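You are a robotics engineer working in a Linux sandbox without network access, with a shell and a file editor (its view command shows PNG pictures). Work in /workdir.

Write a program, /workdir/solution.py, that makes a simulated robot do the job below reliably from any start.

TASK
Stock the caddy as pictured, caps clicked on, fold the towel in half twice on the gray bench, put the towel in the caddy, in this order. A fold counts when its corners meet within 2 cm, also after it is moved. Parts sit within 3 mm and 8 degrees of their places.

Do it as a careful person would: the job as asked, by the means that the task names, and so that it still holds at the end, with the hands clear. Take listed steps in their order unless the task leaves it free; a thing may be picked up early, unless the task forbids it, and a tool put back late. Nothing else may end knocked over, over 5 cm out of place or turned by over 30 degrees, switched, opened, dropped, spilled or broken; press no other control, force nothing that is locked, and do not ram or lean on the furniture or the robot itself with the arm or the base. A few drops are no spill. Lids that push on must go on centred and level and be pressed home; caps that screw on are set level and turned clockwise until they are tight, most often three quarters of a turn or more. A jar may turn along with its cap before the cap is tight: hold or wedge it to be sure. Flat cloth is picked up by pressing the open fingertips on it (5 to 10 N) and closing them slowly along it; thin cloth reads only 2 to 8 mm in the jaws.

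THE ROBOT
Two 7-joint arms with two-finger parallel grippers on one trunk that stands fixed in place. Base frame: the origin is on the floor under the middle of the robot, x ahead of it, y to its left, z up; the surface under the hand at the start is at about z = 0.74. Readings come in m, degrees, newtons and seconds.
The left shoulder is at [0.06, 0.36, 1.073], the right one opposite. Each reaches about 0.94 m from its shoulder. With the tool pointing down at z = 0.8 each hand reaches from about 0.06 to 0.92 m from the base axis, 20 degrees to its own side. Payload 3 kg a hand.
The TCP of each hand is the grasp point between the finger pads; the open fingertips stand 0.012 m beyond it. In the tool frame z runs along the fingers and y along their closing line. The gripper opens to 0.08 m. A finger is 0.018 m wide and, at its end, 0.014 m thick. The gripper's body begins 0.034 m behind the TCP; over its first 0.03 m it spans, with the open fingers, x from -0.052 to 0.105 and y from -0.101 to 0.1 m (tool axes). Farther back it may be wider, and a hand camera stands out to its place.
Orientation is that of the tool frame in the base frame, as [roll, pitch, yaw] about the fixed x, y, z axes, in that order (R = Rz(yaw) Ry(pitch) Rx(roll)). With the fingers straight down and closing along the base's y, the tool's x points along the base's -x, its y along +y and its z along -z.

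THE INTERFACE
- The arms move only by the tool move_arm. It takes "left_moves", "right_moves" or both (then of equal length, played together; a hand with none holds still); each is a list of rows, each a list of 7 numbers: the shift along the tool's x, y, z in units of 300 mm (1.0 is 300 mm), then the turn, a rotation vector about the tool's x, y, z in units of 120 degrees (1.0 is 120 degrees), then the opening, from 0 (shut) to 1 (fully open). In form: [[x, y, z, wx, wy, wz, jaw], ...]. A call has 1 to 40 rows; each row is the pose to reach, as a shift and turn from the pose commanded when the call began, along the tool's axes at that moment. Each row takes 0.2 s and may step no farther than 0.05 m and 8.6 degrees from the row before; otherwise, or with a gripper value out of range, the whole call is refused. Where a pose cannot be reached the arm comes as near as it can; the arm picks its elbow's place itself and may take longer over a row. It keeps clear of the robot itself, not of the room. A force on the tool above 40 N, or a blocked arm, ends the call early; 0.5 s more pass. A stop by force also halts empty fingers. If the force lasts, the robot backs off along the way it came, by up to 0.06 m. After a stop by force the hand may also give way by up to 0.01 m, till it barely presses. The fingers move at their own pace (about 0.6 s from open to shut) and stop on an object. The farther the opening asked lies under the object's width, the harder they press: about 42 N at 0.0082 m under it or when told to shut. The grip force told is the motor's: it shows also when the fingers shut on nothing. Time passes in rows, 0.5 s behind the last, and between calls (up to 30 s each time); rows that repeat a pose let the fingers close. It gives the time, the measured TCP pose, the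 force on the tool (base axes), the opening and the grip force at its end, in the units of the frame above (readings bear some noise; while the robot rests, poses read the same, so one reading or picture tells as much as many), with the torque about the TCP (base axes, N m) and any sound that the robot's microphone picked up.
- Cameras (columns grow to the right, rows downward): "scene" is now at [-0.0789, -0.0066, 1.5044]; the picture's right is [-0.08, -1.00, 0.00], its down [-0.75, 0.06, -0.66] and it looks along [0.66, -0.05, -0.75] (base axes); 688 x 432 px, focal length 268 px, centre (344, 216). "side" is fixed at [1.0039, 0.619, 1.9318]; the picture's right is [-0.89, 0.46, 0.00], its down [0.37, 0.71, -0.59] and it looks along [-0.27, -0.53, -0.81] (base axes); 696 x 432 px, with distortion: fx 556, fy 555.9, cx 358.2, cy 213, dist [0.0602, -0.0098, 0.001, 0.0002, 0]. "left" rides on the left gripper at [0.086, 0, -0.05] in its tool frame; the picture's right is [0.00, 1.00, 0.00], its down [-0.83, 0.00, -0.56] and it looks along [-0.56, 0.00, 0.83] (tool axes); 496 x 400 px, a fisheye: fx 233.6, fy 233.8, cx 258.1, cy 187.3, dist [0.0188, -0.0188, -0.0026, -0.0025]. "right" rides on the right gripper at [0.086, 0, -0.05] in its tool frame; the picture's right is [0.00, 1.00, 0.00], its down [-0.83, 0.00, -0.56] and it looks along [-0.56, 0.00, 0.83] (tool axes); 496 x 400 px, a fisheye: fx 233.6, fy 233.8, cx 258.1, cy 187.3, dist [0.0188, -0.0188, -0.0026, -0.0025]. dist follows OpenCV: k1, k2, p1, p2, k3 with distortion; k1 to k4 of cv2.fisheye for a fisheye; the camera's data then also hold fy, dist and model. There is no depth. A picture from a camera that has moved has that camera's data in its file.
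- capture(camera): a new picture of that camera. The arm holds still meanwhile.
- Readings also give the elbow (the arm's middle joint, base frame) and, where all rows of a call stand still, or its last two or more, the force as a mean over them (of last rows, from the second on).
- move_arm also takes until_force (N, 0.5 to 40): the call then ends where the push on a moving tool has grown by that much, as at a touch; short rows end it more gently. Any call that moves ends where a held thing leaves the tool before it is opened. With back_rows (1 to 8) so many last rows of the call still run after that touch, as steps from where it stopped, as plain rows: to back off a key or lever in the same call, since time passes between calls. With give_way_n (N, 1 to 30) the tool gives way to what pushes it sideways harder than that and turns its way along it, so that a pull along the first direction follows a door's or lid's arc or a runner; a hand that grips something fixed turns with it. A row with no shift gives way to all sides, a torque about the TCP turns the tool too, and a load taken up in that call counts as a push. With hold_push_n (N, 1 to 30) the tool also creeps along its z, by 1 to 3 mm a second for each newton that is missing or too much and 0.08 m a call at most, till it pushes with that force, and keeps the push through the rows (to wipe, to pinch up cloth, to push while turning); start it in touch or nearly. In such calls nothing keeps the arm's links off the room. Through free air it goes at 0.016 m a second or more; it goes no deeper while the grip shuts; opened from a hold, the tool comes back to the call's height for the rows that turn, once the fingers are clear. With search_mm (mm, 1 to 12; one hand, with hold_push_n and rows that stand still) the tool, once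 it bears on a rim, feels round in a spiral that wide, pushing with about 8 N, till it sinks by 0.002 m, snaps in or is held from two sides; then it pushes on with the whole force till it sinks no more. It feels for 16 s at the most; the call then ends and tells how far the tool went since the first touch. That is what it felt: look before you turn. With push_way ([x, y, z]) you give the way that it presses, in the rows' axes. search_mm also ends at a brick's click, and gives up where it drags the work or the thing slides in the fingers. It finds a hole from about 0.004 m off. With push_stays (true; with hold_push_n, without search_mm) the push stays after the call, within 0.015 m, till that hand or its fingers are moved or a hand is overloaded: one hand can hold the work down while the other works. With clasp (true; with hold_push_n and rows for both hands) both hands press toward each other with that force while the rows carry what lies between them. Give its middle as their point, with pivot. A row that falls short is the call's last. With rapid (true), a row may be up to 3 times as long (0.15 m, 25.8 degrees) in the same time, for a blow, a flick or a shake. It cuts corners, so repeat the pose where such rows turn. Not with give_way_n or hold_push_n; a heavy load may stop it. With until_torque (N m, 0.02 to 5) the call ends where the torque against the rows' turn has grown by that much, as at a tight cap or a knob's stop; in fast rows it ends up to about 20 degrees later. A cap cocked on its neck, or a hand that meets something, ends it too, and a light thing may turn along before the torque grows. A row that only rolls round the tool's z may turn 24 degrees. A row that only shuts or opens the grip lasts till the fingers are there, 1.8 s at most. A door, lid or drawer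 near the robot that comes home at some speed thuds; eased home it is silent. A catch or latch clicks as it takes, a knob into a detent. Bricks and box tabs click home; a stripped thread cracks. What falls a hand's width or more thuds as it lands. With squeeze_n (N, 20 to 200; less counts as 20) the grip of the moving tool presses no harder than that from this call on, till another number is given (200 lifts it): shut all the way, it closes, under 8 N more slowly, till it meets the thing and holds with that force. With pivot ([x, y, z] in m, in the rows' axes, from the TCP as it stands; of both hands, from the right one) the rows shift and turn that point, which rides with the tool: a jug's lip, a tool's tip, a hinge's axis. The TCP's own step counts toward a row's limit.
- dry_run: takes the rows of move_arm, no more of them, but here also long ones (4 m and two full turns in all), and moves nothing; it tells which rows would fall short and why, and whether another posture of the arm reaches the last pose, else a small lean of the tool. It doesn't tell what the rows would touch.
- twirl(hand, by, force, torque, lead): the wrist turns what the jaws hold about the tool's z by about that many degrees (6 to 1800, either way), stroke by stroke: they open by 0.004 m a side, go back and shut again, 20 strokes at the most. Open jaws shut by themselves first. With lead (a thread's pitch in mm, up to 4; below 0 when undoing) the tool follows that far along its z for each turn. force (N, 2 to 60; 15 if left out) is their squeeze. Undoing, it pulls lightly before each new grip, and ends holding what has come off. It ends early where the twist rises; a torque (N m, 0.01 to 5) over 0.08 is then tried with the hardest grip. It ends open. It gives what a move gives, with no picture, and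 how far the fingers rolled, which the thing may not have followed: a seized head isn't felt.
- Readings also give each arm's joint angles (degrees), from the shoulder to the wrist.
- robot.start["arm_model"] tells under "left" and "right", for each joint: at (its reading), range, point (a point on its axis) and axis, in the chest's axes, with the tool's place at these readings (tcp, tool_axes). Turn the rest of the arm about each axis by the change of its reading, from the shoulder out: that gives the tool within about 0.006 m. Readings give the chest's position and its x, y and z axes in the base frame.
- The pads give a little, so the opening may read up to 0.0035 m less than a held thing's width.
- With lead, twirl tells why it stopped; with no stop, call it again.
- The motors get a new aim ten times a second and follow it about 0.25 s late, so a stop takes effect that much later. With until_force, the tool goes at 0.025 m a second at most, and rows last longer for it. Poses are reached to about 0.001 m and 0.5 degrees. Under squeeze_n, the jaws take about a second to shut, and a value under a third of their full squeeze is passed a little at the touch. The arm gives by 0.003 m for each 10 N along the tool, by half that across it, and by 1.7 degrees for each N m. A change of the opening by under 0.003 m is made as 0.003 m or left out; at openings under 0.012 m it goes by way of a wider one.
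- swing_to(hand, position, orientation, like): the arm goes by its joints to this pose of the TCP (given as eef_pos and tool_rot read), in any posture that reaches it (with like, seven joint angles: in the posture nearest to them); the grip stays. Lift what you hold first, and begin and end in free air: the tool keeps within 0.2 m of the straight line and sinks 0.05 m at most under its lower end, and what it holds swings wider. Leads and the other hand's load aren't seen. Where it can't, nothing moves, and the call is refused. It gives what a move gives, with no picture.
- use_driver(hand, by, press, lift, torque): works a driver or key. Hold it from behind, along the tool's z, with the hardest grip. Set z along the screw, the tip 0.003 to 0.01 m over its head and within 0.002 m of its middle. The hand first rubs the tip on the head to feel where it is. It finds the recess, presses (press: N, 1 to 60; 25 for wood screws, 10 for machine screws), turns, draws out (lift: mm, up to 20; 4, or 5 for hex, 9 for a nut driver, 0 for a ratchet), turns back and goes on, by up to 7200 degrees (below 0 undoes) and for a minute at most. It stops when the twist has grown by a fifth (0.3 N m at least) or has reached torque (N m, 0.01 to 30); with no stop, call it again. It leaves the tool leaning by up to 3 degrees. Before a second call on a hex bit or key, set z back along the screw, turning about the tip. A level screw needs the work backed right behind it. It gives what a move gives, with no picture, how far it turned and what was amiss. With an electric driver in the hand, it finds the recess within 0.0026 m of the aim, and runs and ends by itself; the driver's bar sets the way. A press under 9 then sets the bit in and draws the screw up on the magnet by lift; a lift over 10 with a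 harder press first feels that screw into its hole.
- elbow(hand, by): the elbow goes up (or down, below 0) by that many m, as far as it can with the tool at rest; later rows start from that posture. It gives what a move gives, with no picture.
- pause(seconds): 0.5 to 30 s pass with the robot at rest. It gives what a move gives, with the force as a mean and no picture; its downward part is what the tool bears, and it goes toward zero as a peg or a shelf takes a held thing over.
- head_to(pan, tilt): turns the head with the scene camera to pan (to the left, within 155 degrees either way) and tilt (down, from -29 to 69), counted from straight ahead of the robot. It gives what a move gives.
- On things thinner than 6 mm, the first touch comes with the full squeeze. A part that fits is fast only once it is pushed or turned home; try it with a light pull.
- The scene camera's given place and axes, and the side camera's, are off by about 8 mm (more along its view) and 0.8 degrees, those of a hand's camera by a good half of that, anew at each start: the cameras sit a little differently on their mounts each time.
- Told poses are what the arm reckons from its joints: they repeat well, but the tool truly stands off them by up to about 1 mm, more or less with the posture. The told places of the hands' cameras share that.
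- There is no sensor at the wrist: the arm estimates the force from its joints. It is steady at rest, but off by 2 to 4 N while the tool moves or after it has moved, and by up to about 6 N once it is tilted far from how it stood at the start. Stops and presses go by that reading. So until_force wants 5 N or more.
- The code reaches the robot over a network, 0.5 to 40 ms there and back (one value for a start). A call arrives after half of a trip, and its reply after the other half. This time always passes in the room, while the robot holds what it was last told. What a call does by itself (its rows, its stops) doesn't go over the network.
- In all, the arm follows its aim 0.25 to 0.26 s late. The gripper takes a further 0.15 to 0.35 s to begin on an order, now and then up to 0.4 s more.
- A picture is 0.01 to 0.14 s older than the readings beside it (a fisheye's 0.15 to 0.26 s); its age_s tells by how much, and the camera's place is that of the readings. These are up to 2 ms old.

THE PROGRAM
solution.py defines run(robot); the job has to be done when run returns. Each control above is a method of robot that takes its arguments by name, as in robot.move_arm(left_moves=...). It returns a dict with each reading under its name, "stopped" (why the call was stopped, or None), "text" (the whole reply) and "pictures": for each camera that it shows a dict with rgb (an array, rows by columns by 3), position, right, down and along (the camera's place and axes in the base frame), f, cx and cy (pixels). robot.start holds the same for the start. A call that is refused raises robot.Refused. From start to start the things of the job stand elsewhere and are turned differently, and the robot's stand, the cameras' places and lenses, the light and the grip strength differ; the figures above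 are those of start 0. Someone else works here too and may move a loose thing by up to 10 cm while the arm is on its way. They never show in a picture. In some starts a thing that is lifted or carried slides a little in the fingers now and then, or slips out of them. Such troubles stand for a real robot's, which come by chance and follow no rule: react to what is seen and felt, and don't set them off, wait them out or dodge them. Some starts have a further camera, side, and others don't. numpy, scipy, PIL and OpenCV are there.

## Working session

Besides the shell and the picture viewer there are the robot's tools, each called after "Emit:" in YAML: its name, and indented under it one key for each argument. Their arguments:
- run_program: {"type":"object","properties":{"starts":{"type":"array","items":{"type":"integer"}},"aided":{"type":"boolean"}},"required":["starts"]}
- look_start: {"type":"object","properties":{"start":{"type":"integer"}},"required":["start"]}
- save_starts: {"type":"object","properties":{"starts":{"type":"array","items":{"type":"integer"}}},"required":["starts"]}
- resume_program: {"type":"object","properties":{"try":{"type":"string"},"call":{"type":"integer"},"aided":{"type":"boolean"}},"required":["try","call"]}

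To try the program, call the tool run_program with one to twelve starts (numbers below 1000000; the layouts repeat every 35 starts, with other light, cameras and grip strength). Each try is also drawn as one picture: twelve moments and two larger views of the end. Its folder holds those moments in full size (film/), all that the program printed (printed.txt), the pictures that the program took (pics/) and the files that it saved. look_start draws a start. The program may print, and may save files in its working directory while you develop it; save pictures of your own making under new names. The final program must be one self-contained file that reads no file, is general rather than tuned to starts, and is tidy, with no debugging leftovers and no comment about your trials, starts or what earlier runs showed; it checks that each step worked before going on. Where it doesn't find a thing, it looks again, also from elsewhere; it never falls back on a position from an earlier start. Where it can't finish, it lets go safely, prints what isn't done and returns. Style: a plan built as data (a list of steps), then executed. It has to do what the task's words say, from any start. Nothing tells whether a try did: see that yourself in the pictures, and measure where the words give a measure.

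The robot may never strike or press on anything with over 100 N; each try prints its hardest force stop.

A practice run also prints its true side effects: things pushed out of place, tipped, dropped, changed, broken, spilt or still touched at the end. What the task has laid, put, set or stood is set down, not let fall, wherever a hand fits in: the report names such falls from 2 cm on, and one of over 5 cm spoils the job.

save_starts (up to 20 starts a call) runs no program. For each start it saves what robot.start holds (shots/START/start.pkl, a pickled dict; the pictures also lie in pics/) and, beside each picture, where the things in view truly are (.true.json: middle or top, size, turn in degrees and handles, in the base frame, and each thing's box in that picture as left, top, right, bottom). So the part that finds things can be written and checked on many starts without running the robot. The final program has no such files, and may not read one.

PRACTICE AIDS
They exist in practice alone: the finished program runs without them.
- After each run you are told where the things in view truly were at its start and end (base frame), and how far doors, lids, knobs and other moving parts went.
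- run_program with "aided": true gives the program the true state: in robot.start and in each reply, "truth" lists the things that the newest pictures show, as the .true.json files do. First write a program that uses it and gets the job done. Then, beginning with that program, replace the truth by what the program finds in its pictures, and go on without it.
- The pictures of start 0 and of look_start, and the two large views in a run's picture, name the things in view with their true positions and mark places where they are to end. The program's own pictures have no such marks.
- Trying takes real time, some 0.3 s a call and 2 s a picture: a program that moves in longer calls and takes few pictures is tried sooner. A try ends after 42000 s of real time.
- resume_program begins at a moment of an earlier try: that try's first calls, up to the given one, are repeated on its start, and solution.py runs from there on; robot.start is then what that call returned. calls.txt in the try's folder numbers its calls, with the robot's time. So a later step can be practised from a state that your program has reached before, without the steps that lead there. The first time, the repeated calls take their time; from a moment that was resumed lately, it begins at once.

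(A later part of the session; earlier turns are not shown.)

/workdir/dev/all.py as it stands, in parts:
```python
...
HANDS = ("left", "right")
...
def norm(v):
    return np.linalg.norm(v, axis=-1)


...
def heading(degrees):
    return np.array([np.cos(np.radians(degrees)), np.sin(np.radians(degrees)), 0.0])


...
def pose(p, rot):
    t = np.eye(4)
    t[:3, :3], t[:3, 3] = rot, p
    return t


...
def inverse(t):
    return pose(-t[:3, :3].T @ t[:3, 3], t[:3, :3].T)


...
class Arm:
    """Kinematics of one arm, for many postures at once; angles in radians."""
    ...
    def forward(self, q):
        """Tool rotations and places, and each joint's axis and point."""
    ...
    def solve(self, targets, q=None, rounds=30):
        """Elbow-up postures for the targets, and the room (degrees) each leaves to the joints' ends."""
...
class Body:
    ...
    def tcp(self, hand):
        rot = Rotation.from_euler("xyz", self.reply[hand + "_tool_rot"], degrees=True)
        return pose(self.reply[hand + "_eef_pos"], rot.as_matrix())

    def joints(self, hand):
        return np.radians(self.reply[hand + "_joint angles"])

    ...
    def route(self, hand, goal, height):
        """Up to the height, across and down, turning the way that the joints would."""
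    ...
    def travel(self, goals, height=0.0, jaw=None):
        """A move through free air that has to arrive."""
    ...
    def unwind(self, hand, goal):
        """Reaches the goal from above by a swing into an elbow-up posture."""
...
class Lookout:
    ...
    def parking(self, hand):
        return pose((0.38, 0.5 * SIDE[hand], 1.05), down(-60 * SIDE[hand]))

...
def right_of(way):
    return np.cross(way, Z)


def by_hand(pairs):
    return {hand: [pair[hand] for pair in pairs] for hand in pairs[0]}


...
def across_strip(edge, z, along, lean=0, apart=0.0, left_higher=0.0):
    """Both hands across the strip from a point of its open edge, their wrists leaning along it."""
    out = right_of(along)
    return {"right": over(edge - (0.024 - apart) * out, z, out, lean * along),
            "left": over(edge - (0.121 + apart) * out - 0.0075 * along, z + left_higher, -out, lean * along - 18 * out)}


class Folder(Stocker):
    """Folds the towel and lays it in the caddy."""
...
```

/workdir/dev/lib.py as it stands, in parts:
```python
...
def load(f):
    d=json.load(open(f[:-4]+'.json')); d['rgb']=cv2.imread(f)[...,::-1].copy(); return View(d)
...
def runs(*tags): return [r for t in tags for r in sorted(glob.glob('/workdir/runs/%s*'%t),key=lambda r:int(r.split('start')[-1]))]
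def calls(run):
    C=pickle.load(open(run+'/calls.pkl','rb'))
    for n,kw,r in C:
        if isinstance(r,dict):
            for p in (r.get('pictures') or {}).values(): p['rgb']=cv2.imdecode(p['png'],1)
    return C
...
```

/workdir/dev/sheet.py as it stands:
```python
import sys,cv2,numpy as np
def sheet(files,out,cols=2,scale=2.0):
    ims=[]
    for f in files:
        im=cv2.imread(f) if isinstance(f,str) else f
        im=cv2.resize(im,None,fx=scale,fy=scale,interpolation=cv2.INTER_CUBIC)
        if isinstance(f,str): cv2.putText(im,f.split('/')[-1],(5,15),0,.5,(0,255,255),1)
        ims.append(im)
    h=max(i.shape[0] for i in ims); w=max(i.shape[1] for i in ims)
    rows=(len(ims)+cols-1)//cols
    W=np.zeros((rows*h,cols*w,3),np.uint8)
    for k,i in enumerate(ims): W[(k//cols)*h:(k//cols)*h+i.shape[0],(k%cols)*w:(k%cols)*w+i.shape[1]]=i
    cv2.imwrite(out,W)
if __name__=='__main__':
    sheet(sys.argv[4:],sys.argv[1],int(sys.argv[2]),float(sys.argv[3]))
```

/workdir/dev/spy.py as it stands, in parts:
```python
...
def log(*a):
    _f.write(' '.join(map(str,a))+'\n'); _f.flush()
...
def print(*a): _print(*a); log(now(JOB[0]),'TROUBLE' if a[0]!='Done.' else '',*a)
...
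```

```bash
cd /workdir/dev && cat full.sh spy.py brief.sh cloth.sh mk2.sh lib.py pics.py tr.py jt.py t_strip.py t_meet2.py t_plan.py
```

```text
/workdir/dev/mk2.sh <<'F'
def trial(r): _run(r)
F


# ---- dev harness
import pickle, time, traceback, os, builtins, sys
np.set_printoptions(precision=4,suppress=True,linewidth=200)
_f=open('log.txt','w')
def log(*a):
    _f.write(' '.join(map(str,a))+'\n'); _f.flush()
def mm(v): return np.round(np.array(v)*1000,1).tolist()
def start_no():
    try: return int(os.getcwd().split('start')[-1].split('_')[0])
    except Exception: return -1
def _strip(r):
    r=dict(r)
    if r.get('pictures'): r['pictures']={k:{**{a:b for a,b in p.items() if a!='rgb'},'png':cv2.imencode('.png',np.asarray(p['rgb']))[1]} for k,p in r['pictures'].items()}
    return r
class Spy:
    def __init__(s,robot):
        s.r=robot; s.start=robot.start; s.Refused=robot.Refused; s.calls=[('start',{},_strip(robot.start))]; s.truth=robot.start.get('truth')
    def __getattr__(s,name):
        def f(**kw):
            try: r=getattr(s.r,name)(**kw)
            except s.Refused as e:
                s.calls.append((name,kw,str(e))); log('  #%d REFUSED'%(len(s.calls)-1),name,str(e)[:200]); raise
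            s.calls.append((name,kw,_strip(r)))
            if r.get('truth'): s.truth=r['truth']
            ex=[l for l in r['text'].split('\n') if l and not l.startswith(('time','left_','right_','chest','head','truth')) and 'joints allow' not in l and not l.startswith('stops so far')] if name not in('capture',) else []
            if ex: log('  #%d t%.0f'%(len(s.calls)-1,r.get('time',0)),name,' | '.join(ex).replace('the commanded pose now lies on the row\'s line, as far along as the tool got','').replace('the force on the tool changed by as much as was asked','TOUCH').replace('; the commanded pose is now the measured one','')[:260])
            return r
        return f
    def save(s): pickle.dump(s.calls,open('calls.pkl','wb'))
TRUE={'polish bottle':'polish bottle','cleaner bottle':'cleaner bottle','red block':'red buffing block','blue block':'blue buffing block','first cap':'black bottle cap','second cap':'black bottle cap','caddy':'caddy','board':'care goods board','tub':'towel tub','towel':'towel'}
SPY=[]
def truth_of(name,p):
    T=[t for t in (SPY[0].truth or []) if t['name']==TRUE[name] and 'centre' in t]
    return min(T,key=lambda t:norm(np.array(t['centre'])-p)) if T else None
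def err(name,P):
    if P is None: return name+' None'
    t=truth_of(name,P[:3,3])
    if t is None: return name+' (no truth)'
    return '%s e%s t%.0f/%s'%(name,str(mm(P[:3,3]-t['centre'])).replace(' ',''),tilt_of(P),t.get('tilt'))+(' y%.0f'%wrap(bearing(P[:3,0])-t['yaw']+90) if 'bottle' in name and tilt_of(P)<20 else '')
_refine=refine; LAST=[]
def refine(shape,colour,views,guess,slack,*a,**k):
    P,q=_refine(shape,colour,views,guess,slack,*a,**k); LAST[:]=[P,q,guess]
    caller=sys._getframe(1).f_code.co_name
    if caller in('pick','insert','check_seat','press_cap'):
        name={'yellow':'polish bottle','green':'cleaner bottle','red':'red block','blue':'blue block','black':'first cap','white':'caddy'}[colour]
        log('    #%d'%(len(SPY[0].calls)-1),caller,'q%.2f'%q,'d'+str(mm(P[:3,3]-guess[:3,3])).replace(' ',''),'%.1f°'%angle_between(P,guess),err(name,P))
    return P,q
def after(cls,name,fn):
    f=getattr(cls,name)
    def g(self,*a,**k):
        r=f(self,*a,**k); fn(self,r,*a,**k); return r
    g.real=name; setattr(cls,name,g)
def now(j): return '#%d t%.0f'%(len(SPY[0].calls)-1,j.body.reply['time'])
after(Lookout,'survey',lambda j,r:log(now(j),'SURVEY',' | '.join(err(t.name,t.place)+('±%d'%t.doubt if t.kind is BOTTLE else '') for t in j.scene.goods+[j.scene.caddy,j.scene.tub])))
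after(Lookout,'look_around',lambda j,r,t,h:log(now(j),'  around',err(t.name,t.place),'±%d'%t.doubt))
after(Stocker,'next_carry',lambda j,r,t,s,bold:log(now(j),'PLAN',r[0].thing.name,r[0].hand,'LAST' if r[1].__name__=='<lambda>' else r[1].__name__,'lean %.0f>%.0f'%(180-tilt_of(r[0].thing.place@r[0].reach),180-tilt_of(r[0].goal@r[0].grasp)),'goal tilt %.0f'%tilt_of(r[0].goal),'open %.0f'%((r[0].opening-r[0].width)*1000),'at',mm(r[0].grasp[:3,3])))
after(Stocker,'let_go',lambda j,r:log(now(j),'  let go'))
_inf=in_fingers
def in_fingers(shape,view,guess):
    P,q=_inf(shape,view,guess); name=JOB[0].held.thing.name
    log('    #%d'%(len(SPY[0].calls)-1),'grip q%.2f'%q,'d'+str(mm((P[:3,3]-guess[:3,3])@view.tool[:3,:3])).replace(' ',''),'%.1f°'%angle_between(P,guess),'guess',err(name,guess).split(' ',2)[2],'w',view.opening)
    return P,q
JOB=[]; LIMIT=[600]
after(Lookout,'__init__',lambda j,r,rb:JOB.append(j))
_run=run
_print=print
def print(*a): _print(*a); log(now(JOB[0]),'TROUBLE' if a[0]!='Done.' else '',*a)
def _lim(j,r):
    if len(SPY[0].calls)>LIMIT[0]: raise RuntimeError('dev limit')
after(Stocker,'look_again',_lim)
def corners_true():
    t=[t for t in (SPY[0].r.capture(camera='scene').get('truth') or []) if t['name']=='towel']
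    if not t and 'side' in SPY[0].start['pictures']: t=[t for t in (SPY[0].r.capture(camera='side').get('truth') or []) if t['name']=='towel']
    if not t: t=[t for t in (SPY[0].r.capture(camera='right').get('truth') or []) if t['name']=='towel']
    return np.array(t[0]['own_corners']) if t else None
REC=[]
REF=[]
def note_(j,tag):
    if not SPY[0].truth: return
    w=','.join('%.1f'%(j.body.width(h)*1000) for h in HANDS if j.body.width(h)<.02)
    if tag in SKIP: return REC.append(tag+' w'+w)
    C=corners_true()
    if C is None: return REC.append(tag+'?')
    u=j.cloth.along; e=right_of(u); d=lambda i:'%.0f,%.0f'%((C[i]-C[1])@u*1000,(C[i]-C[1])@e*1000)
    if tag[0]=='=': REF[:]=[C[1]]; return
    b='b%.0f,%.0f '%((C[1]-REF[0])@u*1000,(C[1]-REF[0])@e*1000) if tag in('pinch','held','open','swept') else ''
    if tag in('pinch','held'): return REC.append('%s[%sw%s]'%(tag,b,w))
    mx=max(norm(C[i]-C[k]) for i,k in itertools.combinations(range(4),2))
    REC.append('%s[%s%s %s %s z%.0f,%.0f M%.0f]'%(tag,b,d(0),d(3),d(2),*((C[[0,3],2]-C[1,2])*1000),mx*1000))
SKIP={'grip','in'}
Folder.note_=note_
def saw(j,c,h=0):
    t=[t for t in SPY[0].truth or [] if t['name']=='towel']; s=''
    if t:
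        C=np.array(t[0]['own_corners']); s=' '.join('%.0f,%.0f'%tuple((p-C[norm(C-p).argmin()])[:2]*1000) for p in c.corners if norm(C-p).min()<.03)
    log(now(j),'  towel',mm(norm(np.roll(c.corners,-1,0)-c.corners)),'misfit %.0f'%(1000*min(c.misfit(z) for z in(SHEET,STRIP,PACKET))),'dir %.0f'%bearing(c.along),s)
after(Folder,'see_towel',saw)
after(Folder,'strip_place',lambda j,r:REC.append('strip%s@%.0f'%(mm((r[0]-j.scene.middle)[:2]),bearing(r[1]))))
def f1(j,r):
    if not SPY[0].truth: return
    C=corners_true(); u=j.cloth.along; e=right_of(u); REC.append('f1[%s]'%' '.join('%.0f,%.0f'%((C[a]-C[b])@u*1000,(C[a]-C[b])@e*1000) for a,b in((3,0),(2,1))))
after(Folder,'fold_once',f1)
PLAN=[(w,getattr(Folder,f.__name__ if f.__name__!='g' else f.real),*a) for w,f,*a in PLAN]
#!/bin/bash
# short logs: plans, troubles, big errors
for d in /workdir/runs/$1*; do echo "== $(basename $d)"; python3 - $d/log.txt <<'P'
import sys,re
out=[]
for l in open(sys.argv[1]):
    l=l.rstrip(); s=l.strip()
    if s.startswith(('File','^','~','Traceback')) or 'let go' in l or s.endswith('TOUCH;') and 'heard' not in l: continue
    m=re.search(r'e\[([-\d.]+),([-\d.]+),([-\d.]+)\] t(\d+)/(\d+)',l)
    if 'SURVEY' in l:
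        bad=[p for p in l.split('SURVEY')[1].split('|') if 'None' in p or (m:=re.search(r'e\[([-\d.]+),([-\d.]+),([-\d.]+)\] t(\d+)/(\d+)',p)) and (max(abs(float(x)) for x in m.groups()[:3])>3 or 'cap' in p and abs(int(m[4])-int(m[5]))>10)]
        out.append('\n'+l.split(' SURVEY')[0]+' SURVEY '+'|'.join(bad)); continue
    if '  towel [' in l: break
    if ' PLAN ' in l:
        w=l.split(); out.append('['+w[0]+' '+w[3][:3]+' '+w[5][0]+(' LAST' if 'LAST' in l else ' '+w[6][:4]+' '+w[8]+' →'+w[11])+']'); continue
    if m and ('pick' in l or 'grip' in l or 'insert' in l or 'around' in l or 'check_seat' in l):
        big=max(abs(float(x)) for x in m.groups()[:3])>2.2 or ('block' not in l and abs(int(m[4])-int(m[5]))>8) or float((re.search(r' q([\d.]+)',l) or [0,1])[1])<.4
        if not big: continue
    if 'no truth' in l: continue
    if 'heard: snap' in l: out.append('SNAP'); continue
    out.append('\n  '+s[:190].replace('move_arm ','').replace('the right tool went since the first touch','search').replace(' | stopped in row 1 (right hand): it sank and bears again, or is held from two sides',' sank')+'\n')
print(re.sub(r'\n\s*\n','\n',' '.join(out)).strip())
P
done
#!/bin/bash
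for d in $(ls -d /workdir/runs/$1* | sort -t t -k3 -n); do grep -h "TROUBLE\|Error\|limit at" $d/log.txt | cut -c1-140; grep -h "^R " $d/log.txt | sed 's/\.0//g; s/, /,/g'; done
#!/bin/bash
# builds solution.py from src + dev harness + stdin (def trial(robot))
cd /workdir; cat src/*.py dev/spy.py > solution.py; cat >> solution.py
cat >> solution.py <<'F'
def run(robot):
    spy=Spy(robot); SPY.append(spy); t=time.process_time()
    try: trial(spy)
    except Exception: log(traceback.format_exc()[-900:])
    log('R',start_no(),*REC); log('END calls',len(spy.calls),'cpu %.0f'%(time.process_time()-t)); spy.save()
F
python -c "import ast;ast.parse(open('/workdir/solution.py').read())"
import sys,json,glob,pickle,os,time
sys.path.insert(0,'/workdir/dev')
exec(compile(''.join(open(f).read() for f in sorted(glob.glob('/workdir/src/*.py'))),'/workdir/dev/all.py','exec'))
open('/workdir/dev/all.py','w').write(''.join(open(f).read() for f in sorted(glob.glob('/workdir/src/*.py'))))
from sheet import sheet
np.set_printoptions(precision=4,suppress=True,linewidth=200)
def mm(v): return np.round(np.array(v)*1000,1).tolist()
def load(f):
    d=json.load(open(f[:-4]+'.json')); d['rgb']=cv2.imread(f)[...,::-1].copy(); return View(d)
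def top(v,c,u,z,half=(.2,.2),res=.001):
    "rectified: picture up = u"
    e=np.cross(u,Z); a=np.arange(half[0],-half[0],-res); b=np.arange(-half[1],half[1],res)
    P=at_height(c,z)+a[:,None,None]*u+b[None,:,None]*e
    return v.sample(P)[...,::-1].copy()
def runs(*tags): return [r for t in tags for r in sorted(glob.glob('/workdir/runs/%s*'%t),key=lambda r:int(r.split('start')[-1]))]
def calls(run):
    C=pickle.load(open(run+'/calls.pkl','rb'))
    for n,kw,r in C:
        if isinstance(r,dict):
            for p in (r.get('pictures') or {}).values(): p['rgb']=cv2.imdecode(p['png'],1)
    return C
def views(run):
    "all hand views of a run (with .no, .truth) and the calls"
    C=calls(run); out=[]; last=C[0][2]
    for i,(n,kw,r) in enumerate(C):
        if not isinstance(r,dict): continue
        if 'left_eef_pos' in r: last=r
        if n=='capture' and kw['camera'] in HANDS:
            h=kw['camera']
            T=pose(last[h+'_eef_pos'],Rotation.from_euler('xyz',last[h+'_tool_rot'],degrees=True).as_matrix())
            v=View(r['pictures'][h],h,T,last[h+'_gripper_width']); v.no=i; v.truth=r.get('truth'); out.append(v)
    return out,C
def truths(C):
    seen={}
    for n,kw,r in C:
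        if isinstance(r,dict):
            for t in r.get('truth') or []:
                if 'centre' in t: seen.setdefault((t['name'],tuple(np.round(t['centre'],2)) if 'cap' in t['name'] else 0),t)
    return list(seen.values())
def draw(v,fits,scale=2):
    im=cv2.resize((v.rgb[...,::-1]*255).astype(np.uint8),None,fx=scale,fy=scale,interpolation=cv2.INTER_CUBIC)
    for shape,T in fits:
        p,d,o=shape.rim(T,v.eye)
        for a,b in zip(v.project(p-d/2),v.project(p+d/2)): cv2.line(im,tuple((((a+.5)*scale-.5)*8).astype(int).tolist()),tuple((((b+.5)*scale-.5)*8).astype(int).tolist()),(255,0,255),1,cv2.LINE_AA,3)
    return im
NAMES={'polish bottle':(BOTTLE,'yellow'),'cleaner bottle':(BOTTLE,'green'),'red buffing block':(BLOCK,'red'),'blue buffing block':(BLOCK,'blue'),'black bottle cap':(CAP,'black')}
def loose_cases():
    cases=pickle.load(open('/workdir/dev/loose.pkl','rb'))
    for c in cases:
        V=[]
        for d in c['V']: v=View.__new__(View); v.__dict__.update(d); v.rgb=v.rgb.astype(np.float32); V.append(v)
        c['V']=V
    return cases
def cap_cases(kind):
    for i,c in enumerate(pickle.load(open('/workdir/dev/caps.pkl','rb'))):
        if c['kind']!=kind: continue
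        V=[]
        for d in c['V']: v=View.__new__(View); v.__dict__.update(d); v.maps={}; v.rgb=cv2.imdecode(d['rgb'],1).astype(np.float32)/255; V.append(v)
        c['V']=V; c['i']=i; yield c
def cap_true(t): return pose(t['centre'],turn(Z,t['yaw']-90)@turn(Y,t['tilt']))
class R: pass
def lookout(c):
    r=R(); r.start=c['start']; j=Lookout(r); S=j.scene
    S.middle=at_height(c['tw']['centre'],BENCH); S.towel.place=pose(c['tw']['centre'],UPRIGHT); S.board.place=pose(c['bd']['centre'],turn(Z,c['bd']['yaw']+90)); return j
import sys,pickle,glob,cv2
sys.path.insert(0,'/workdir/dev')
from sheet import sheet
cols,scale=int(sys.argv[1]),float(sys.argv[2]); ims=[]
for a in sys.argv[3:]:
    tag,st,nos=a.split('/'); run=glob.glob('/workdir/runs/%s*start%s'%(tag,st))[0]; C=pickle.load(open(run+'/calls.pkl','rb'))
    if '-' in nos: lo,hi=map(int,nos.split('-')); N=[i for i in range(lo,min(hi+1,len(C))) if C[i][0]=='capture']
    else: N=map(int,nos.split(','))
    for i in N:
        for p in C[i][2]['pictures'].values():
            im=cv2.imdecode(p['png'],1)[...,::-1].copy(); cv2.putText(im,'%s#%d'%(st,i),(3,14),0,.5,(0,255,255),1); ims.append(im)
sheet(ims,'/workdir/dev/a.png',cols,scale)
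import sys,pickle,numpy as np,glob
np.set_printoptions(precision=4,suppress=True,linewidth=220)
run=glob.glob('/workdir/runs/%s*start%s'%tuple(sys.argv[1].split('/')))[0]
C=pickle.load(open(run+'/calls.pkl','rb')); a,b=map(int,sys.argv[2:4]); name=sys.argv[4] if len(sys.argv)>4 else None
for i,(n,kw,r) in enumerate(C):
    if not a<=i<=b: continue
    if not isinstance(r,dict): print(i,n,r); continue
    hs=[h for h in('left','right') if h+'_moves' in kw]
    o={k:v for k,v in kw.items() if not k.endswith('moves')}
    s=''
    for h in hs: s+=' %s n%d %s %s F%s w%.4f g%.0f'%(h[0],len(kw[h+'_moves']),r[h+'_eef_pos'],r[h+'_tool_rot'],r[h+'_force'],r[h+'_gripper_width'],r[h+'_gripper_force'])
    if n=='capture' and name: s+=' '.join(str((t['centre'],t['yaw'],t['tilt'])) for t in r.get('truth') or [] if name in t['name'] and 'centre' in t and 'yaw' in t)
    print(i,'t%.1f'%r.get('time',0),n if n!='move_arm' else '',o or '',s.replace(', ',','),(r.get('stopped') or '')[:70])
import sys,pickle,glob,numpy as np
for a in sys.argv[1:]:
    tag,st,nos=a.split('/'); C=pickle.load(open(glob.glob('/workdir/runs/%s*start%s'%(tag,st))[0]+'/calls.pkl','rb'))
    for i in map(int,nos.split(',')):
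        r=C[i][2]
        if isinstance(r,dict) and 'left_elbow' in r: print(st,i,*['%s %s tcp%s el%s'%(h[0],str(np.round(r[h+'_joint angles']).astype(int).tolist()).replace(' ',''),str(np.round(r[h+'_eef_pos'],2).tolist()).replace(' ',''),str(np.round(r[h+'_elbow'],2).tolist()).replace(' ','')) for h in('left','right')])
exec(open('/workdir/dev/t_plan.py').read())
class R: pass
def stocked(s):
    r=R(); r.start=pickle.load(open(f'/workdir/shots/{s}/start.pkl','rb')); j=Folder(r); S=j.scene=layout(s)
    for g in S.goods:
        if g.kind is not CAP: g.place=j.seat_of(g,None)
    S.goods[2].place=j.seat_of(S.goods[2],S.goods[0]); S.goods[3].place=j.seat_of(S.goods[3],S.goods[1])
    j.cloth=Outline(np.insert(subdivided(rectangle(.342,.342),.002),2,0,1)+S.middle,X); return j
for s in range(35):
    j=stocked(s); t=time.time(); m,u=j.strip_place(); edge=m+.083*right_of(u)
    P=by_hand([swinging(j.cloth,m,u,x) for x in(0,.25,.5,.75,1)]+[laying(m,u,x) for x in(.5,1.15)]+[across_strip(edge+a*u,.76,u) for a in(.152,-.12,-.2)])
    print(s,j.scene.middle[:2].round(2),mm((m-j.scene.middle)[:2]),round(bearing(u)),[int(j.scene.room(h,np.array(P[h]))[0].min()) for h in HANDS])
exec(open('/workdir/dev/lib.py').read())
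import re
def skel(A,q):
    rot,pos,ax,pts=A.forward(np.radians([q])); z=rot[0,:,2]; p=pos[0]
    L=lambda a,b:np.linspace(a,b,25)
    return {'fore':L(pts[0,3],pts[0,4]),'wrist':L(pts[0,4],pts[0,6]),'flange':L(pts[0,6],p-.1*z)},(pts[0,6]-p)@z
for run in runs('049','051'):
    C=pickle.load(open(run+'/calls.pkl','rb'))
    A={h:Arm(C[0][2],h) for h in HANDS}; n0=0
    for i,(n,kw,r) in enumerate(C):
        if not isinstance(r,dict) or 'left_eef_pos' not in r: continue
        if norm(np.array(r['left_eef_pos'])-r['right_eef_pos'])>.13: continue
        m=re.search(r'(left|right) hand[^\n]*(other arm)',r['text'])
        if not m and 'hold_push_n' not in kw and r['right_eef_pos'][2]>.775: continue
        if not m and 'until_force' in kw: continue
        n0+=1
        if n0>4: break
        S=[skel(A[h],r[h+'_joint angles'])[0] for h in HANDS]
        D={a[:2]+'-'+b[:2]:spatial.distance.cdist(S[0][a],S[1][b]).min() for a in S[0] for b in S[1]}
        print(run[-11:],i,'MEET' if m else 'ok  ',' '.join('%s:%.0f'%(k,v*1000) for k,v in sorted(D.items(),key=lambda kv:kv[1])[:6]))
print(skel(A['left'],r['left_joint angles'])[1] if 'left_eef_pos' in r else '')
exec(open('/workdir/dev/lib.py').read())
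LEAF=json.load(open('/workdir/dev/leaf.json')); LEAF={int(k):v for k,v in LEAF.items()}
def layout(s):
    seen={}; d=pickle.load(open(f'/workdir/shots/{s}/start.pkl','rb'))
    for f in sorted(glob.glob(f'/workdir/shots/{s}/pics/*.true.json')):
        for t in json.load(open(f))['things']:
            if 'centre' in t: seen[(t['name'],tuple(t['centre']))]=t
    T=list(seen.values()); S=Scene({h:Arm(d,h) for h in HANDS}); one=lambda n:[t for t in T if t['name']==n]
    t=one('towel')[0]; S.towel.place=pose(t['centre'],UPRIGHT); S.middle=at_height(t['centre'],BENCH)
    S.caddy.place=pose(one('caddy')[0]['centre'],UPRIGHT)
    t=one('care goods board')[0]; S.board.place=pose(t['centre'],turn(Z,t['yaw']+90))
    for t in one('towel tub'): S.tub.place=pose(t['centre'],turn(Z,t['yaw']+90))
    for t in LEAF.get(s,[]): rot=turn(Z,t['yaw']+90); S.leaflet.place=pose(t['centre']+rot@(-.041,0,0),rot@turn(Y,-70))
    L=one('polish bottle')+one('cleaner bottle')+one('black bottle cap')+one('red buffing block')+one('blue buffing block')
    for g,t in zip(S.goods,L):
        c=np.array(t['centre']); rot=turn(Z,t['yaw']-90*(g.kind is BOTTLE))
        if g.kind is CAP: rot=turn(Z,t['yaw']-90)@turn(Y,t['tilt'])
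        elif t['tilt']>45 and g.kind is BOTTLE:
            a=t['yaw']-90; a+=180*(heading(a)@(c-S.board.place[:3,3])<0); rot=turn(Z,a)@turn(Y,90)
        elif t['tilt']>45: rot=turn(Z,t['yaw'])@(turn(X,90) if c[2]<.757 else turn(Y,90))
        g.place=pose(c,rot)
    return S
```

View /workdir/start0/pics/000_scene.png

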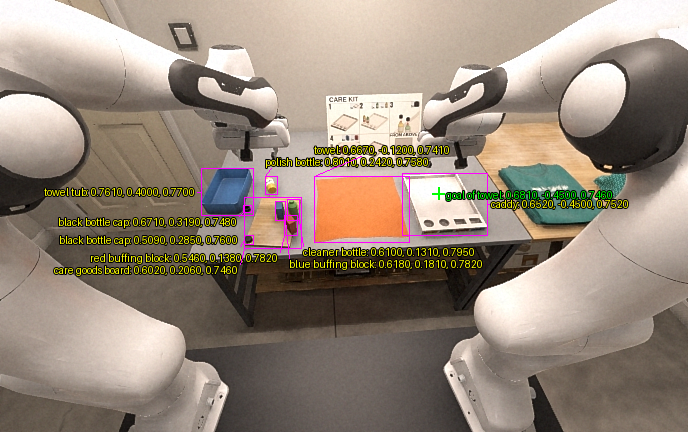

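```bash
cd /workdir/dev && cat > t_meet3.py <<'E'
exec(open('/workdir/dev/lib.py').read())
import re
def skel(A,q):
    rot,pos,ax,pts=A.forward(q); z=rot[0,:,2]; p=pos[0]
    L=lambda a,b:np.linspace(a,b,25)
    return {'fore':L(pts[0,3],pts[0,4]),'wrist':L(pts[0,4],pts[0,6]),'flange':L(pts[0,6],p-.1*z)}
def dist(S): 
    D={a[:2]+'-'+b[:2]:spatial.distance.cdist(S[0][a],S[1][b]).min() for a in S[0] for b in S[1]}
    return ' '.join('%s:%.0f'%(k,D[k]*1000) for k in('wr-fo','fo-wr','wr-wr','fo-fo'))
for run in runs('049','051'):
    C=pickle.load(open(run+'/calls.pkl','rb'))
    A={h:Arm(C[0][2],h) for h in HANDS}; n0=0
    for i,(n,kw,r) in enumerate(C):
        if not isinstance(r,dict) or 'left_eef_pos' not in r: continue
        if norm(np.array(r['left_eef_pos'])-r['right_eef_pos'])>.13: continue
        m=re.search(r'(left|right) hand[^\n]*(other arm)',r['text'])
        if not m and 'hold_push_n' not in kw and r['right_eef_pos'][2]>.775: continue
        if not m and 'until_force' in kw: continue
        n0+=1
        if n0>4: break
        if n0 not in(1,3) and not m: continue
        T={h:pose(r[h+'_eef_pos'],Rotation.from_euler('xyz',r[h+'_tool_rot'],degrees=True).as_matrix()) for h in HANDS}
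        Q={h:np.radians([r[h+'_joint angles']]) for h in HANDS}; N={h:A[h].solve(T[h])[0] for h in HANDS}
        f=lambda q:str(np.degrees(q[0,:5]).round().astype(int).tolist()).replace(' ','')
        print(run[-11:],i,'MEET' if m else 'ok  ',dist([skel(A[h],Q[h]) for h in HANDS]),'| nom',dist([skel(A[h],N[h]) for h in HANDS]),f(Q['left']),f(Q['right']),f(N['right']))
E
python t_meet3.py; python t_strip.py | tr '\n' ';'
```

```text
/049_start3 57 ok   wr-fo:185 fo-wr:224 wr-wr:127 fo-fo:227 | nom wr-fo:172 fo-wr:202 wr-wr:126 fo-fo:201 [17,54,12,88,6] [9,75,29,47,-32] [23,71,0,48,-1]
/049_start3 61 ok   wr-fo:206 fo-wr:252 wr-wr:126 fo-fo:287 | nom wr-fo:148 fo-wr:211 wr-wr:116 fo-fo:211 [62,45,-12,110,-6] [-25,35,31,134,-58] [12,28,5,138,16]
049_start21 57 ok   wr-fo:226 fo-wr:216 wr-wr:129 fo-fo:244 | nom wr-fo:189 fo-wr:196 wr-wr:129 fo-fo:199 [36,41,-4,108,41] [-26,70,62,99,-69] [26,42,0,104,1]
049_start21 61 ok   wr-fo:242 fo-wr:231 wr-wr:127 fo-fo:299 | nom wr-fo:153 fo-wr:195 wr-wr:120 fo-fo:195 [47,31,20,143,48] [-46,48,64,153,-104] [38,22,14,155,70]
/051_start1 278 MEET wr-fo:192 fo-wr:228 wr-wr:151 fo-fo:228 | nom wr-fo:205 fo-wr:227 wr-wr:152 fo-fo:228 [17,39,18,109,6] [-138,-38,156,105,21] [20,35,0,106,0]
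/051_start1 280 MEET wr-fo:191 fo-wr:222 wr-wr:152 fo-fo:222 | nom wr-fo:206 fo-wr:222 wr-wr:153 fo-fo:223 [18,47,18,106,5] [-136,-46,154,103,29] [20,42,0,104,0]
/051_start1 281 MEET wr-fo:189 fo-wr:220 wr-wr:150 fo-fo:220 | nom wr-fo:206 fo-wr:222 wr-wr:153 fo-fo:223 [18,47,18,106,5] [-136,-46,154,103,29] [20,42,0,104,0]
/051_start1 282 MEET wr-fo:190 fo-wr:221 wr-wr:151 fo-fo:221 | nom wr-fo:205 fo-wr:222 wr-wr:153 fo-fo:223 [18,47,18,106,5] [-136,-46,154,103,29] [20,42,0,104,0]
/051_start8 330 MEET wr-fo:196 fo-wr:226 wr-wr:141 fo-fo:228 | nom wr-fo:201 fo-wr:205 wr-wr:140 fo-fo:210 [2,42,29,117,-11] [-125,-40,149,109,30] [26,35,0,111,0]
/051_start8 334 MEET wr-fo:187 fo-wr:221 wr-wr:128 fo-fo:224 | nom wr-fo:193 fo-wr:198 wr-wr:128 fo-fo:203 [10,40,24,122,-13] [-128,-35,156,120,28] [27,32,0,122,0]
/051_start8 336 MEET wr-fo:175 fo-wr:224 wr-wr:127 fo-fo:225 | nom wr-fo:187 fo-wr:202 wr-wr:129 fo-fo:205 [7,37,26,124,-17] [-128,-35,156,120,28] [27,32,0,122,0]
/051_start9 350 ok   wr-fo:201 fo-wr:231 wr-wr:128 fo-fo:241 | nom wr-fo:177 fo-wr:199 wr-wr:127 fo-fo:200 [21,42,11,111,17] [0,54,30,90,-34] [26,48,0,92,0]
/051_start9 354 ok   wr-fo:226 fo-wr:254 wr-wr:127 fo-fo:313 | nom wr-fo:178 fo-wr:242 wr-wr:126 fo-fo:255 [80,38,-19,128,6] [14,23,-6,151,-68] [16,21,4,158,-5]
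051_start18 335 MEET wr-fo:187 fo-wr:234 wr-wr:137 fo-fo:235 | nom wr-fo:191 fo-wr:203 wr-wr:138 fo-fo:205 [-9,42,36,118,-20] [-132,-45,158,100,24] [28,42,0,101,1]
051_start18 339 MEET wr-fo:189 fo-wr:225 wr-wr:132 fo-fo:228 | nom wr-fo:190 fo-wr:191 wr-wr:132 fo-fo:196 [-3,44,30,121,-22] [-124,-44,153,108,33] [29,40,0,110,0]
051_start18 341 MEET wr-fo:166 fo-wr:227 wr-wr:130 fo-fo:227 | nom wr-fo:183 fo-wr:201 wr-wr:134 fo-fo:202 [-8,40,36,123,-24] [-124,-44,153,109,33] [29,39,0,110,0]
051_start19 289 MEET wr-fo:198 fo-wr:229 wr-wr:148 fo-fo:231 | nom wr-fo:206 fo-wr:222 wr-wr:148 fo-fo:225 [13,53,24,88,-6] [-146,-45,159,93,20] [17,42,0,94,0]
051_start19 291 MEET wr-fo:192 fo-wr:227 wr-wr:145 fo-fo:228 | nom wr-fo:200 fo-wr:219 wr-wr:147 fo-fo:221 [14,58,22,86,-7] [-149,-50,164,92,19] [17,49,0,92,0]
051_start19 292 MEET wr-fo:174 fo-wr:228 wr-wr:142 fo-fo:228 | nom wr-fo:186 fo-wr:221 wr-wr:146 fo-fo:221 [11,55,26,88,-10] [-149,-50,163,92,19] [17,49,0,92,0]
051_start19 304 MEET wr-fo:195 fo-wr:229 wr-wr:152 fo-fo:229 | nom wr-fo:207 fo-wr:228 wr-wr:153 fo-fo:230 [13,50,23,90,-4] [-141,-45,153,94,24] [16,41,0,94,0]
051_start29 366 ok   wr-fo:192 fo-wr:231 wr-wr:129 fo-fo:236 | nom wr-fo:179 fo-wr:195 wr-wr:129 fo-fo:196 [-4,50,25,101,-11] [23,82,19,29,-19] [29,81,0,31,0]
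051_start29 368 MEET wr-fo:194 fo-wr:229 wr-wr:130 fo-fo:234 | nom wr-fo:180 fo-wr:195 wr-wr:129 fo-fo:196 [-3,52,24,101,-11] [25,83,12,28,-12] [29,81,0,31,0]
051_start29 369 MEET wr-fo:162 fo-wr:234 wr-wr:133 fo-fo:234 | nom wr-fo:158 fo-wr:202 wr-wr:131 fo-fo:202 [-7,45,29,104,-12] [26,84,12,27,-12] [29,81,0,32,0]
051_start30 272 MEET wr-fo:192 fo-wr:226 wr-wr:139 fo-fo:227 | nom wr-fo:182 fo-wr:187 wr-wr:140 fo-fo:188 [-4,31,26,137,2] [-128,-49,161,88,19] [37,47,0,89,0]
051_start30 274 MEET wr-fo:186 fo-wr:224 wr-wr:137 fo-fo:225 | nom wr-fo:189 fo-wr:203 wr-wr:139 fo-fo:204 [-2,36,23,135,1] [-130,-53,164,87,18] [37,51,0,87,0]
051_start30 275 MEET wr-fo:188 fo-wr:225 wr-wr:138 fo-fo:226 | nom wr-fo:189 fo-wr:203 wr-wr:139 fo-fo:204 [-2,36,23,135,1] [-130,-53,164,87,18] [37,51,0,87,0]
051_start30 300 MEET wr-fo:187 fo-wr:226 wr-wr:137 fo-fo:227 | nom wr-fo:178 fo-wr:185 wr-wr:138 fo-fo:185 [-6,31,27,138,0] [-128,-49,162,89,18] [37,47,0,89,0]
0 [ 0.67 -0.12] [-40.0, 60.0] 20 [19, 17];1 [ 0.52 -0.22] [-40.0, 40.0] 25 [30, 5];2 [ 0.57 -0.17] [-70.0, 40.0] 30 [32, 19];3 [ 0.67 -0.17] [-70.0, 40.0] 30 [24, 33];4 [ 0.57 -0.22] [-30.0, 40.0] 15 [17, 14];5 [ 0.57 -0.17] [-10.0, 20.0] 15 [20, 23];6 [ 0.52 -0.22] [0.0, 80.0] 30 [35, 14];7 [ 0.62 -0.12] [-10.0, 40.0] 15 [18, 16];8 [ 0.47 -0.17] [-20.0, 80.0] 15 [8, 8];9 [ 0.57 -0.17] [-20.0, 20.0] 10 [17, 12];10 [ 0.57 -0.17] [-20.0, 20.0] 10 [19, 16];11 [ 0.62 -0.12] [-70.0, 40.0] 30 [30, 23];12 [ 0.52 -0.27] [-10.0, 40.0] 20 [16, 13];13 [ 0.47 -0.12] [-30.0, 80.0] 20 [16, 10];14 [ 0.57 -0.17] [-30.0, 80.0] 15 [26, 11];15 [ 0.62 -0.12] [-70.0, 60.0] 30 [28, 23];16 [ 0.52 -0.22] [-20.0, 60.0] 10 [29, 15];17 [ 0.52 -0.12] [-10.0, 20.0] 15 [25, 19];18 [ 0.47 -0.12] [0.0, 80.0] 15 [16, 20];19 [ 0.57 -0.22] [-50.0, 40.0] 25 [37, 12];20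 [ 0.57 -0.07] [-10.0, 0.0] 10 [17, 19];21 [ 0.52 -0.07] [-10.0, 60.0] 35 [23, 17];22 [ 0.47 -0.27] [0.0, 60.0] 25 [16, 10];23 [ 0.57 -0.27] [-30.0, 80.0] 20 [19, 14];24 [ 0.52 -0.27] [-10.0, 80.0] 10 [23, 16];25 [ 0.57 -0.27] [-30.0, 80.0] 20 [20, 17];26 [ 0.57 -0.22] [-20.0, 80.0] 15 [28, 16];27 [ 0.57 -0.22] [-10.0, 80.0] 15 [24, 15];28 [ 0.47 -0.17] [-10.0, 80.0] 20 [23, 12];29 [ 0.67 -0.07] [-40.0, 20.0] 20 [23, 13];30 [ 0.52 -0.07] [-70.0, 60.0] 35 [19, 16];31 [ 0.52 -0.22] [-10.0, 40.0] 10 [26, 14];32 [ 0.47 -0.22] [0.0, 60.0] 35 [21, 13];33 [ 0.47 -0.07] [-30.0, 20.0] 15 [14, 7];34 [ 0.67 -0.17] [-70.0, 40.0] 30 [25, 18];
```

```bash
cd /workdir/dev && ./mk2.sh <<'E'
def trial(r):
    j=Folder(r); b=j.body
    b.travel({h:j.parking(h) for h in HANDS},1.0)
    for h in HANDS:
        log(h,np.degrees(b.joints(h)).round(),np.degrees(b.arms[h].solve(j.parking(h))[0]).round()); b.unwind(h,j.parking(h)); log(np.degrees(b.joints(h)).round())
    def dry(pairs):
        moves={}
        for h,path in by_hand(pairs).items():
            steps=inverse(b.tcp(h))@np.array(path); spins=Rotation.from_matrix(steps[:,:3,:3]).as_rotvec(degrees=True)
            moves[h+'_moves']=np.column_stack([steps[:,:3,3]/.3,spins/120,np.full(len(path),.7)]).tolist()
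        t=time.time(); x=r.r.dry_run(**moves); return x,time.time()-t
    for (x,y,a) in [(.60,-.01,30),(.63,-.05,20),(.63,-.07,10),(.5,-.2,15)]:
        u=heading(a); far=np.array([x,y,0])+.173*u+.083*right_of(u)
        goal=across_strip(far-.05*u,.9,u,3,apart=.05)
        R={h:b.route(h,goal[h],.95) for h in HANDS}
        P=[{h:R[h][i] for h in HANDS} for i in range(1,5)]+[across_strip(far-.0195*u,z,u,3,ap) for z,ap in((.84,.015),(.76,0))]+[across_strip(far-.047*u,.76,u),across_strip(far-.17*u,.85,u,-5),across_strip(far-.295*u,.772,u,-10),across_strip(far-.37*u,.77,u)]
        res,t=dry(P); log(x,y,a,'%.1f'%t,list(res.keys()),res['text'][:900])
E
```

```text
(no output)
```

Emit:
run_program:
  starts: [29]
  aided: true

```text
start 29: the program ran to its end; ended at 7 s after 9 calls; force stops 0; side effects: none; picture: runs/052_start29/film.png
truly, at the start (base frame, m): polish bottle middle [0.689, 0.29, 0.795], turned -119.0 degrees; cleaner bottle middle [0.53, 0.093, 0.759], turned 3.0 degrees; red buffing block middle [0.797, 0.329, 0.76], turned -94.0 degrees; blue buffing block middle [0.531, 0.269, 0.782], turned -130.0 degrees; black bottle cap middle [0.529, 0.323, 0.76], turned -172.0 degrees; black bottle cap middle [0.68, 0.19, 0.76], turned -102.0 degrees; towel middle [0.667, -0.07, 0.741], its own corners [[0.493, 0.109, 0.741], [0.492, -0.233, 0.741], [0.833, -0.243, 0.741], [0.834, 0.101, 0.741]], 100% lying open; gray bench top [0.847, -0.07, 0.74], turned 90.0 degrees; caddy top [0.681, -0.4, 0.746], turned -90.0 degrees; care goods board middle [0.63, 0.262, 0.746], turned -86.0 degrees; caddy middle [0.652, -0.4, 0.752], turned -90.0 degrees
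truly, at the end (base frame, m): polish bottle middle [0.689, 0.29, 0.795], turned -119.0 degrees; cleaner bottle middle [0.53, 0.093, 0.759], turned 3.0 degrees; red buffing block middle [0.797, 0.329, 0.76], turned -94.0 degrees; blue buffing block middle [0.531, 0.269, 0.782], turned -130.0 degrees; black bottle cap middle [0.529, 0.323, 0.76], turned -172.0 degrees; black bottle cap middle [0.68, 0.19, 0.76], turned -102.0 degrees; towel middle [0.667, -0.07, 0.741], its own corners [[0.493, 0.109, 0.741], [0.492, -0.233, 0.741], [0.833, -0.243, 0.741], [0.834, 0.101, 0.741]], 100% lying open; gray bench top [0.847, -0.07, 0.74], turned 90.0 degrees; caddy top [0.681, -0.4, 0.746], turned -90.0 degrees; caddy middle [0.652, -0.4, 0.752], turned -90.0 degrees
```

```bash
cd /workdir/runs; cat $(ls -d 0* | tail -1)/log.txt
```

```text
left [ -3. -37. -20. 155. -14.  61. -72.] [[-24. -35.   0. 155.  -0.  60. -84.]]
[-22. -34.  -1. 155.  -1.  60. -83.]
right [  4. -38. -26. 154. -18.  62. -69.] [[-24. -35.  -0. 155.   0.  60. -84.]]
[-22. -35.  -2. 155.  -1.  60. -83.]
0.6 -0.01 30 1.0 ['stopped', 'text', 'right hand would fall short', 'truth', 'pictures'] right hand would fall short: row 6 (row 6: the arm is stretched; short by 0.041 m and 0.0 degrees; another posture of the arm reaches the last pose)
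0.63 -0.05 20 1.0 ['stopped', 'text', 'right hand would fall short', 'truth', 'pictures'] right hand would fall short: row 6 (row 6: the arm is stretched; short by 0.031 m and 0.0 degrees; another posture of the arm reaches the last pose)
0.63 -0.07 10 0.7 ['stopped', 'text', 'every row is in reach', 'truth', 'pictures'] every row is in reach
0.5 -0.2 15 0.1 ['stopped', 'text', 'every row is in reach', 'truth', 'pictures'] every row is in reach
R 29
END calls 6 cpu 0
```

```bash
cd /workdir/dev && ./mk2.sh <<'E'
def trial(r):
    j=Folder(r); b=j.body
    b.travel({h:j.parking(h) for h in HANDS},1.0)
    for h in HANDS: b.unwind(h,j.parking(h))
    def dry(pairs):
        moves={}
        for h,path in by_hand(pairs).items():
            steps=inverse(b.tcp(h))@np.array(path); spins=Rotation.from_matrix(steps[:,:3,:3]).as_rotvec(degrees=True)
            moves[h+'_moves']=np.column_stack([steps[:,:3,3]/.3,spins/120,np.full(len(path),.7)]).tolist()
        return r.r.dry_run(**moves)
    import re
    D=[]
    for a in (-10,0,10,20,30,40):
      log('angle',a)
      for x in (.42,.47,.52,.57,.60,.63):
        s=''
        for y in (-.26,-.21,-.16,-.11,-.06,-.01):
            u=heading(a); far=np.array([x,y,0])+.173*u+.083*right_of(u)
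            goal=across_strip(far-.05*u,.9,u,3,apart=.05)
            R={h:b.route(h,goal[h],.95) for h in HANDS}
            P=[{h:R[h][i] for h in HANDS} for i in range(1,5)]+[across_strip(far-.0195*u,z,u,3,ap) for z,ap in((.84,.015),(.76,0))]+[across_strip(far-.047*u,.76,u),across_strip(far-.17*u,.85,u,-5),across_strip(far-.295*u,.772,u,-10),across_strip(far-.37*u,.77,u)]
            t=dry(P)['text']; D.append((a,x,y,t))
            m=re.findall(r'(left|right) hand would fall short: [^(]*\(row (\d+): ([^;]*);[^\d]*([\d.]+) m',t)
            s+='%-22s'%('.' if 'every row' in t else '+'.join(h[0]+n+('S' if 'stretch' in w else 'M' if 'other' in w else 'J'+''.join(re.findall(r'\d',w)) if 'joint' in w else 'B')+'%.0f'%(float(d)*1000) for h,n,w,d in m) or t[:20])
        log('%.2f'%x,s)
    pickle.dump(D,open('dry.pkl','wb'))
E
```

```text
(no output)
```

Emit:
run_program:
  starts: [29]
  aided: true

```text
start 29: the program ran to its end; ended at 17 s after 221 calls; force stops 0; side effects: none; picture: runs/053_start29/film.png
truly, at the start (base frame, m): polish bottle middle [0.689, 0.29, 0.795], turned -119.0 degrees; cleaner bottle middle [0.53, 0.093, 0.759], turned 3.0 degrees; red buffing block middle [0.797, 0.329, 0.76], turned -94.0 degrees; blue buffing block middle [0.531, 0.269, 0.782], turned -130.0 degrees; black bottle cap middle [0.529, 0.323, 0.76], turned -172.0 degrees; black bottle cap middle [0.68, 0.19, 0.76], turned -102.0 degrees; towel middle [0.667, -0.07, 0.741], its own corners [[0.493, 0.109, 0.741], [0.492, -0.233, 0.741], [0.833, -0.243, 0.741], [0.834, 0.101, 0.741]], 100% lying open; gray bench top [0.847, -0.07, 0.74], turned 90.0 degrees; caddy top [0.681, -0.4, 0.746], turned -90.0 degrees; care goods board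 middle [0.63, 0.262, 0.746], turned -86.0 degrees; caddy middle [0.652, -0.4, 0.752], turned -90.0 degrees
truly, at the end (base frame, m): polish bottle middle [0.689, 0.29, 0.795], turned -119.0 degrees; cleaner bottle middle [0.53, 0.093, 0.759], turned 3.0 degrees; red buffing block middle [0.797, 0.329, 0.76], turned -94.0 degrees; blue buffing block middle [0.531, 0.269, 0.782], turned -130.0 degrees; black bottle cap middle [0.529, 0.323, 0.76], turned -172.0 degrees; black bottle cap middle [0.68, 0.19, 0.76], turned -102.0 degrees; towel middle [0.667, -0.07, 0.741], its own corners [[0.493, 0.109, 0.741], [0.492, -0.233, 0.741], [0.833, -0.243, 0.741], [0.834, 0.101, 0.741]], 100% lying open; gray bench top [0.847, -0.07, 0.74], turned 90.0 degrees; caddy top [0.681, -0.4, 0.746], turned -90.0 degrees; caddy middle [0.652, -0.4, 0.752], turned -90.0 degrees
```

```bash
cd /workdir/runs; cat $(ls -d 0* | tail -1)/log.txt | sed 's/  */ /g'
```

```text
angle -10
0.42 r10B25 . . . . . 
0.47 l6M20 . . . . . 
0.52 l5S34 l6M23 . . . . 
0.57 l4S30 l5S50 l5S3 . . . 
0.60 l4S58 l4S21 l5S48 l6S82 l6M11 . 
0.63 l4S78 l4S55 l4S21 l5S54 l5S14 l6M22 
angle 0
0.42 r10B43 r10B13 . . . . 
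0.47 . . . . . . 
0.52 l6M32 . . . . . 
0.57 l5S46 l6S72 l6M10 . . . 
0.60 l4S16 l5S39 l6M64 . . . 
0.63 l4S51 l4S8 l5S39 l6S80 l6M22 l6M11 
angle 10
0.42 l10B7+r10B32 r10B23 . . . . 
0.47 . . . . . . 
0.52 . . . . . . 
0.57 l6S61 . . . . . 
0.60 l5S30 l6S41 . . . . 
0.63 l5S71 l5S28 l6S41 . . r6S40 
angle 20
0.42 l8M60 l10B4+r10B8 . . . . 
0.47 l8M68 . . . . . 
0.52 l8M69 . . . . . 
0.57 l8M87 . . . . . 
0.60 l6S31 . . . . . 
0.63 l5S18 l6M31 . . . r5S29 
angle 30
0.42 . l8J12148 l9M137 . . . 
0.47 l6M22 l8M69 l10M21 . . . 
0.52 l6M32 l8M106 . . . . 
0.57 . l6M11 l9M124 . . . 
0.60 l6M52 l6M22 l8M11 . . r6S41 
0.63 l6M62 l6M32 l8M30+r6M5 . r5S15 r5S75 
angle 40
0.42 l6M52 l7M10 l8M59 l9M126 . . 
0.47 l6M72 l6M22 l8M87 l8M4 . . 
0.52 . . . l8M20 . . 
0.57 . l6M62 l6M32 l7M18+r7M19 . . 
0.60 . l6M73 . l6M22 . r5S28 
0.63 . . l6M62 l6M52 r5S48 r4S29 
R 29
END calls 6 cpu 7
```

```bash
cd /workdir/runs; cat 051*/log.txt 050*/log.txt | grep -i "reach\|short" | grep move_arm | sed 's/^ *#[0-9]* t[0-9]* //; s/[0-9][0-9.]*/N/g' | sort | uniq -c | sort -rn | head -12 | cut -c1-330; python3 - <<'E'
import pickle
C=pickle.load(open('/workdir/runs/051_start29/calls.pkl','rb'))
for i in (368,369): print(i,len(C[i][1]['left_moves']),[k for k in C[i][2].keys() if not k.startswith(('left_','right_'))],C[i][2]['text'][-700:])
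E
```

```text
     29 move_arm right hand out of reach, approached as far as the arm can: row N (row N: the arm would meet the other arm; short by N m and N degrees)
     26 move_arm left hand out of reach, approached as far as the arm can: row N (row N: the arm would meet the other arm; short by N m and N degrees)
      7 move_arm left hand out of reach, approached as far as the arm can: row N (row N: joint N at its end (N is at the shoulder); short by N m and N degrees)
      4 move_arm right hand out of reach, approached as far as the arm can: row N (row N: the arm would meet the robot's body; short by N m and N degrees)
      4 move_arm left hand out of reach, approached as far as the arm can: row N (row N: joint N, N at its end (N is at the shoulder); short by N m and N degrees)
      3 move_arm right hand out of reach, approached as far as the arm can: row N (row N: joint N at its end (N is at the shoulder); short by N m and N degrees)
      2 move_arm left hand out of reach, approached as far as the arm can: row N (row N: the arm would meet the other arm; short by N m and N degrees) | right hand out of reach, approached as far as the arm can: row N (row N: the arm would meet the other arm; short by N
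      1 move_arm right hand out of reach, approached as far as the arm can: row N (row N: joint N at its end (N is at the shoulder); short by N m and N degrees) | the right tool went since the first touch: [-N, N, -N] | stopped in row N (right hand): the for
      1 move_arm left hand out of reach, approached as far as the arm can: row N (row N: the arm would meet the other arm; short by N m and N degrees) | stopped in row N (left hand): the arm was blocked (arm near the other arm)Traceback (most recent call last):
  File "<stdin>", line 3, in <module>
KeyError: 'left_moves'
```

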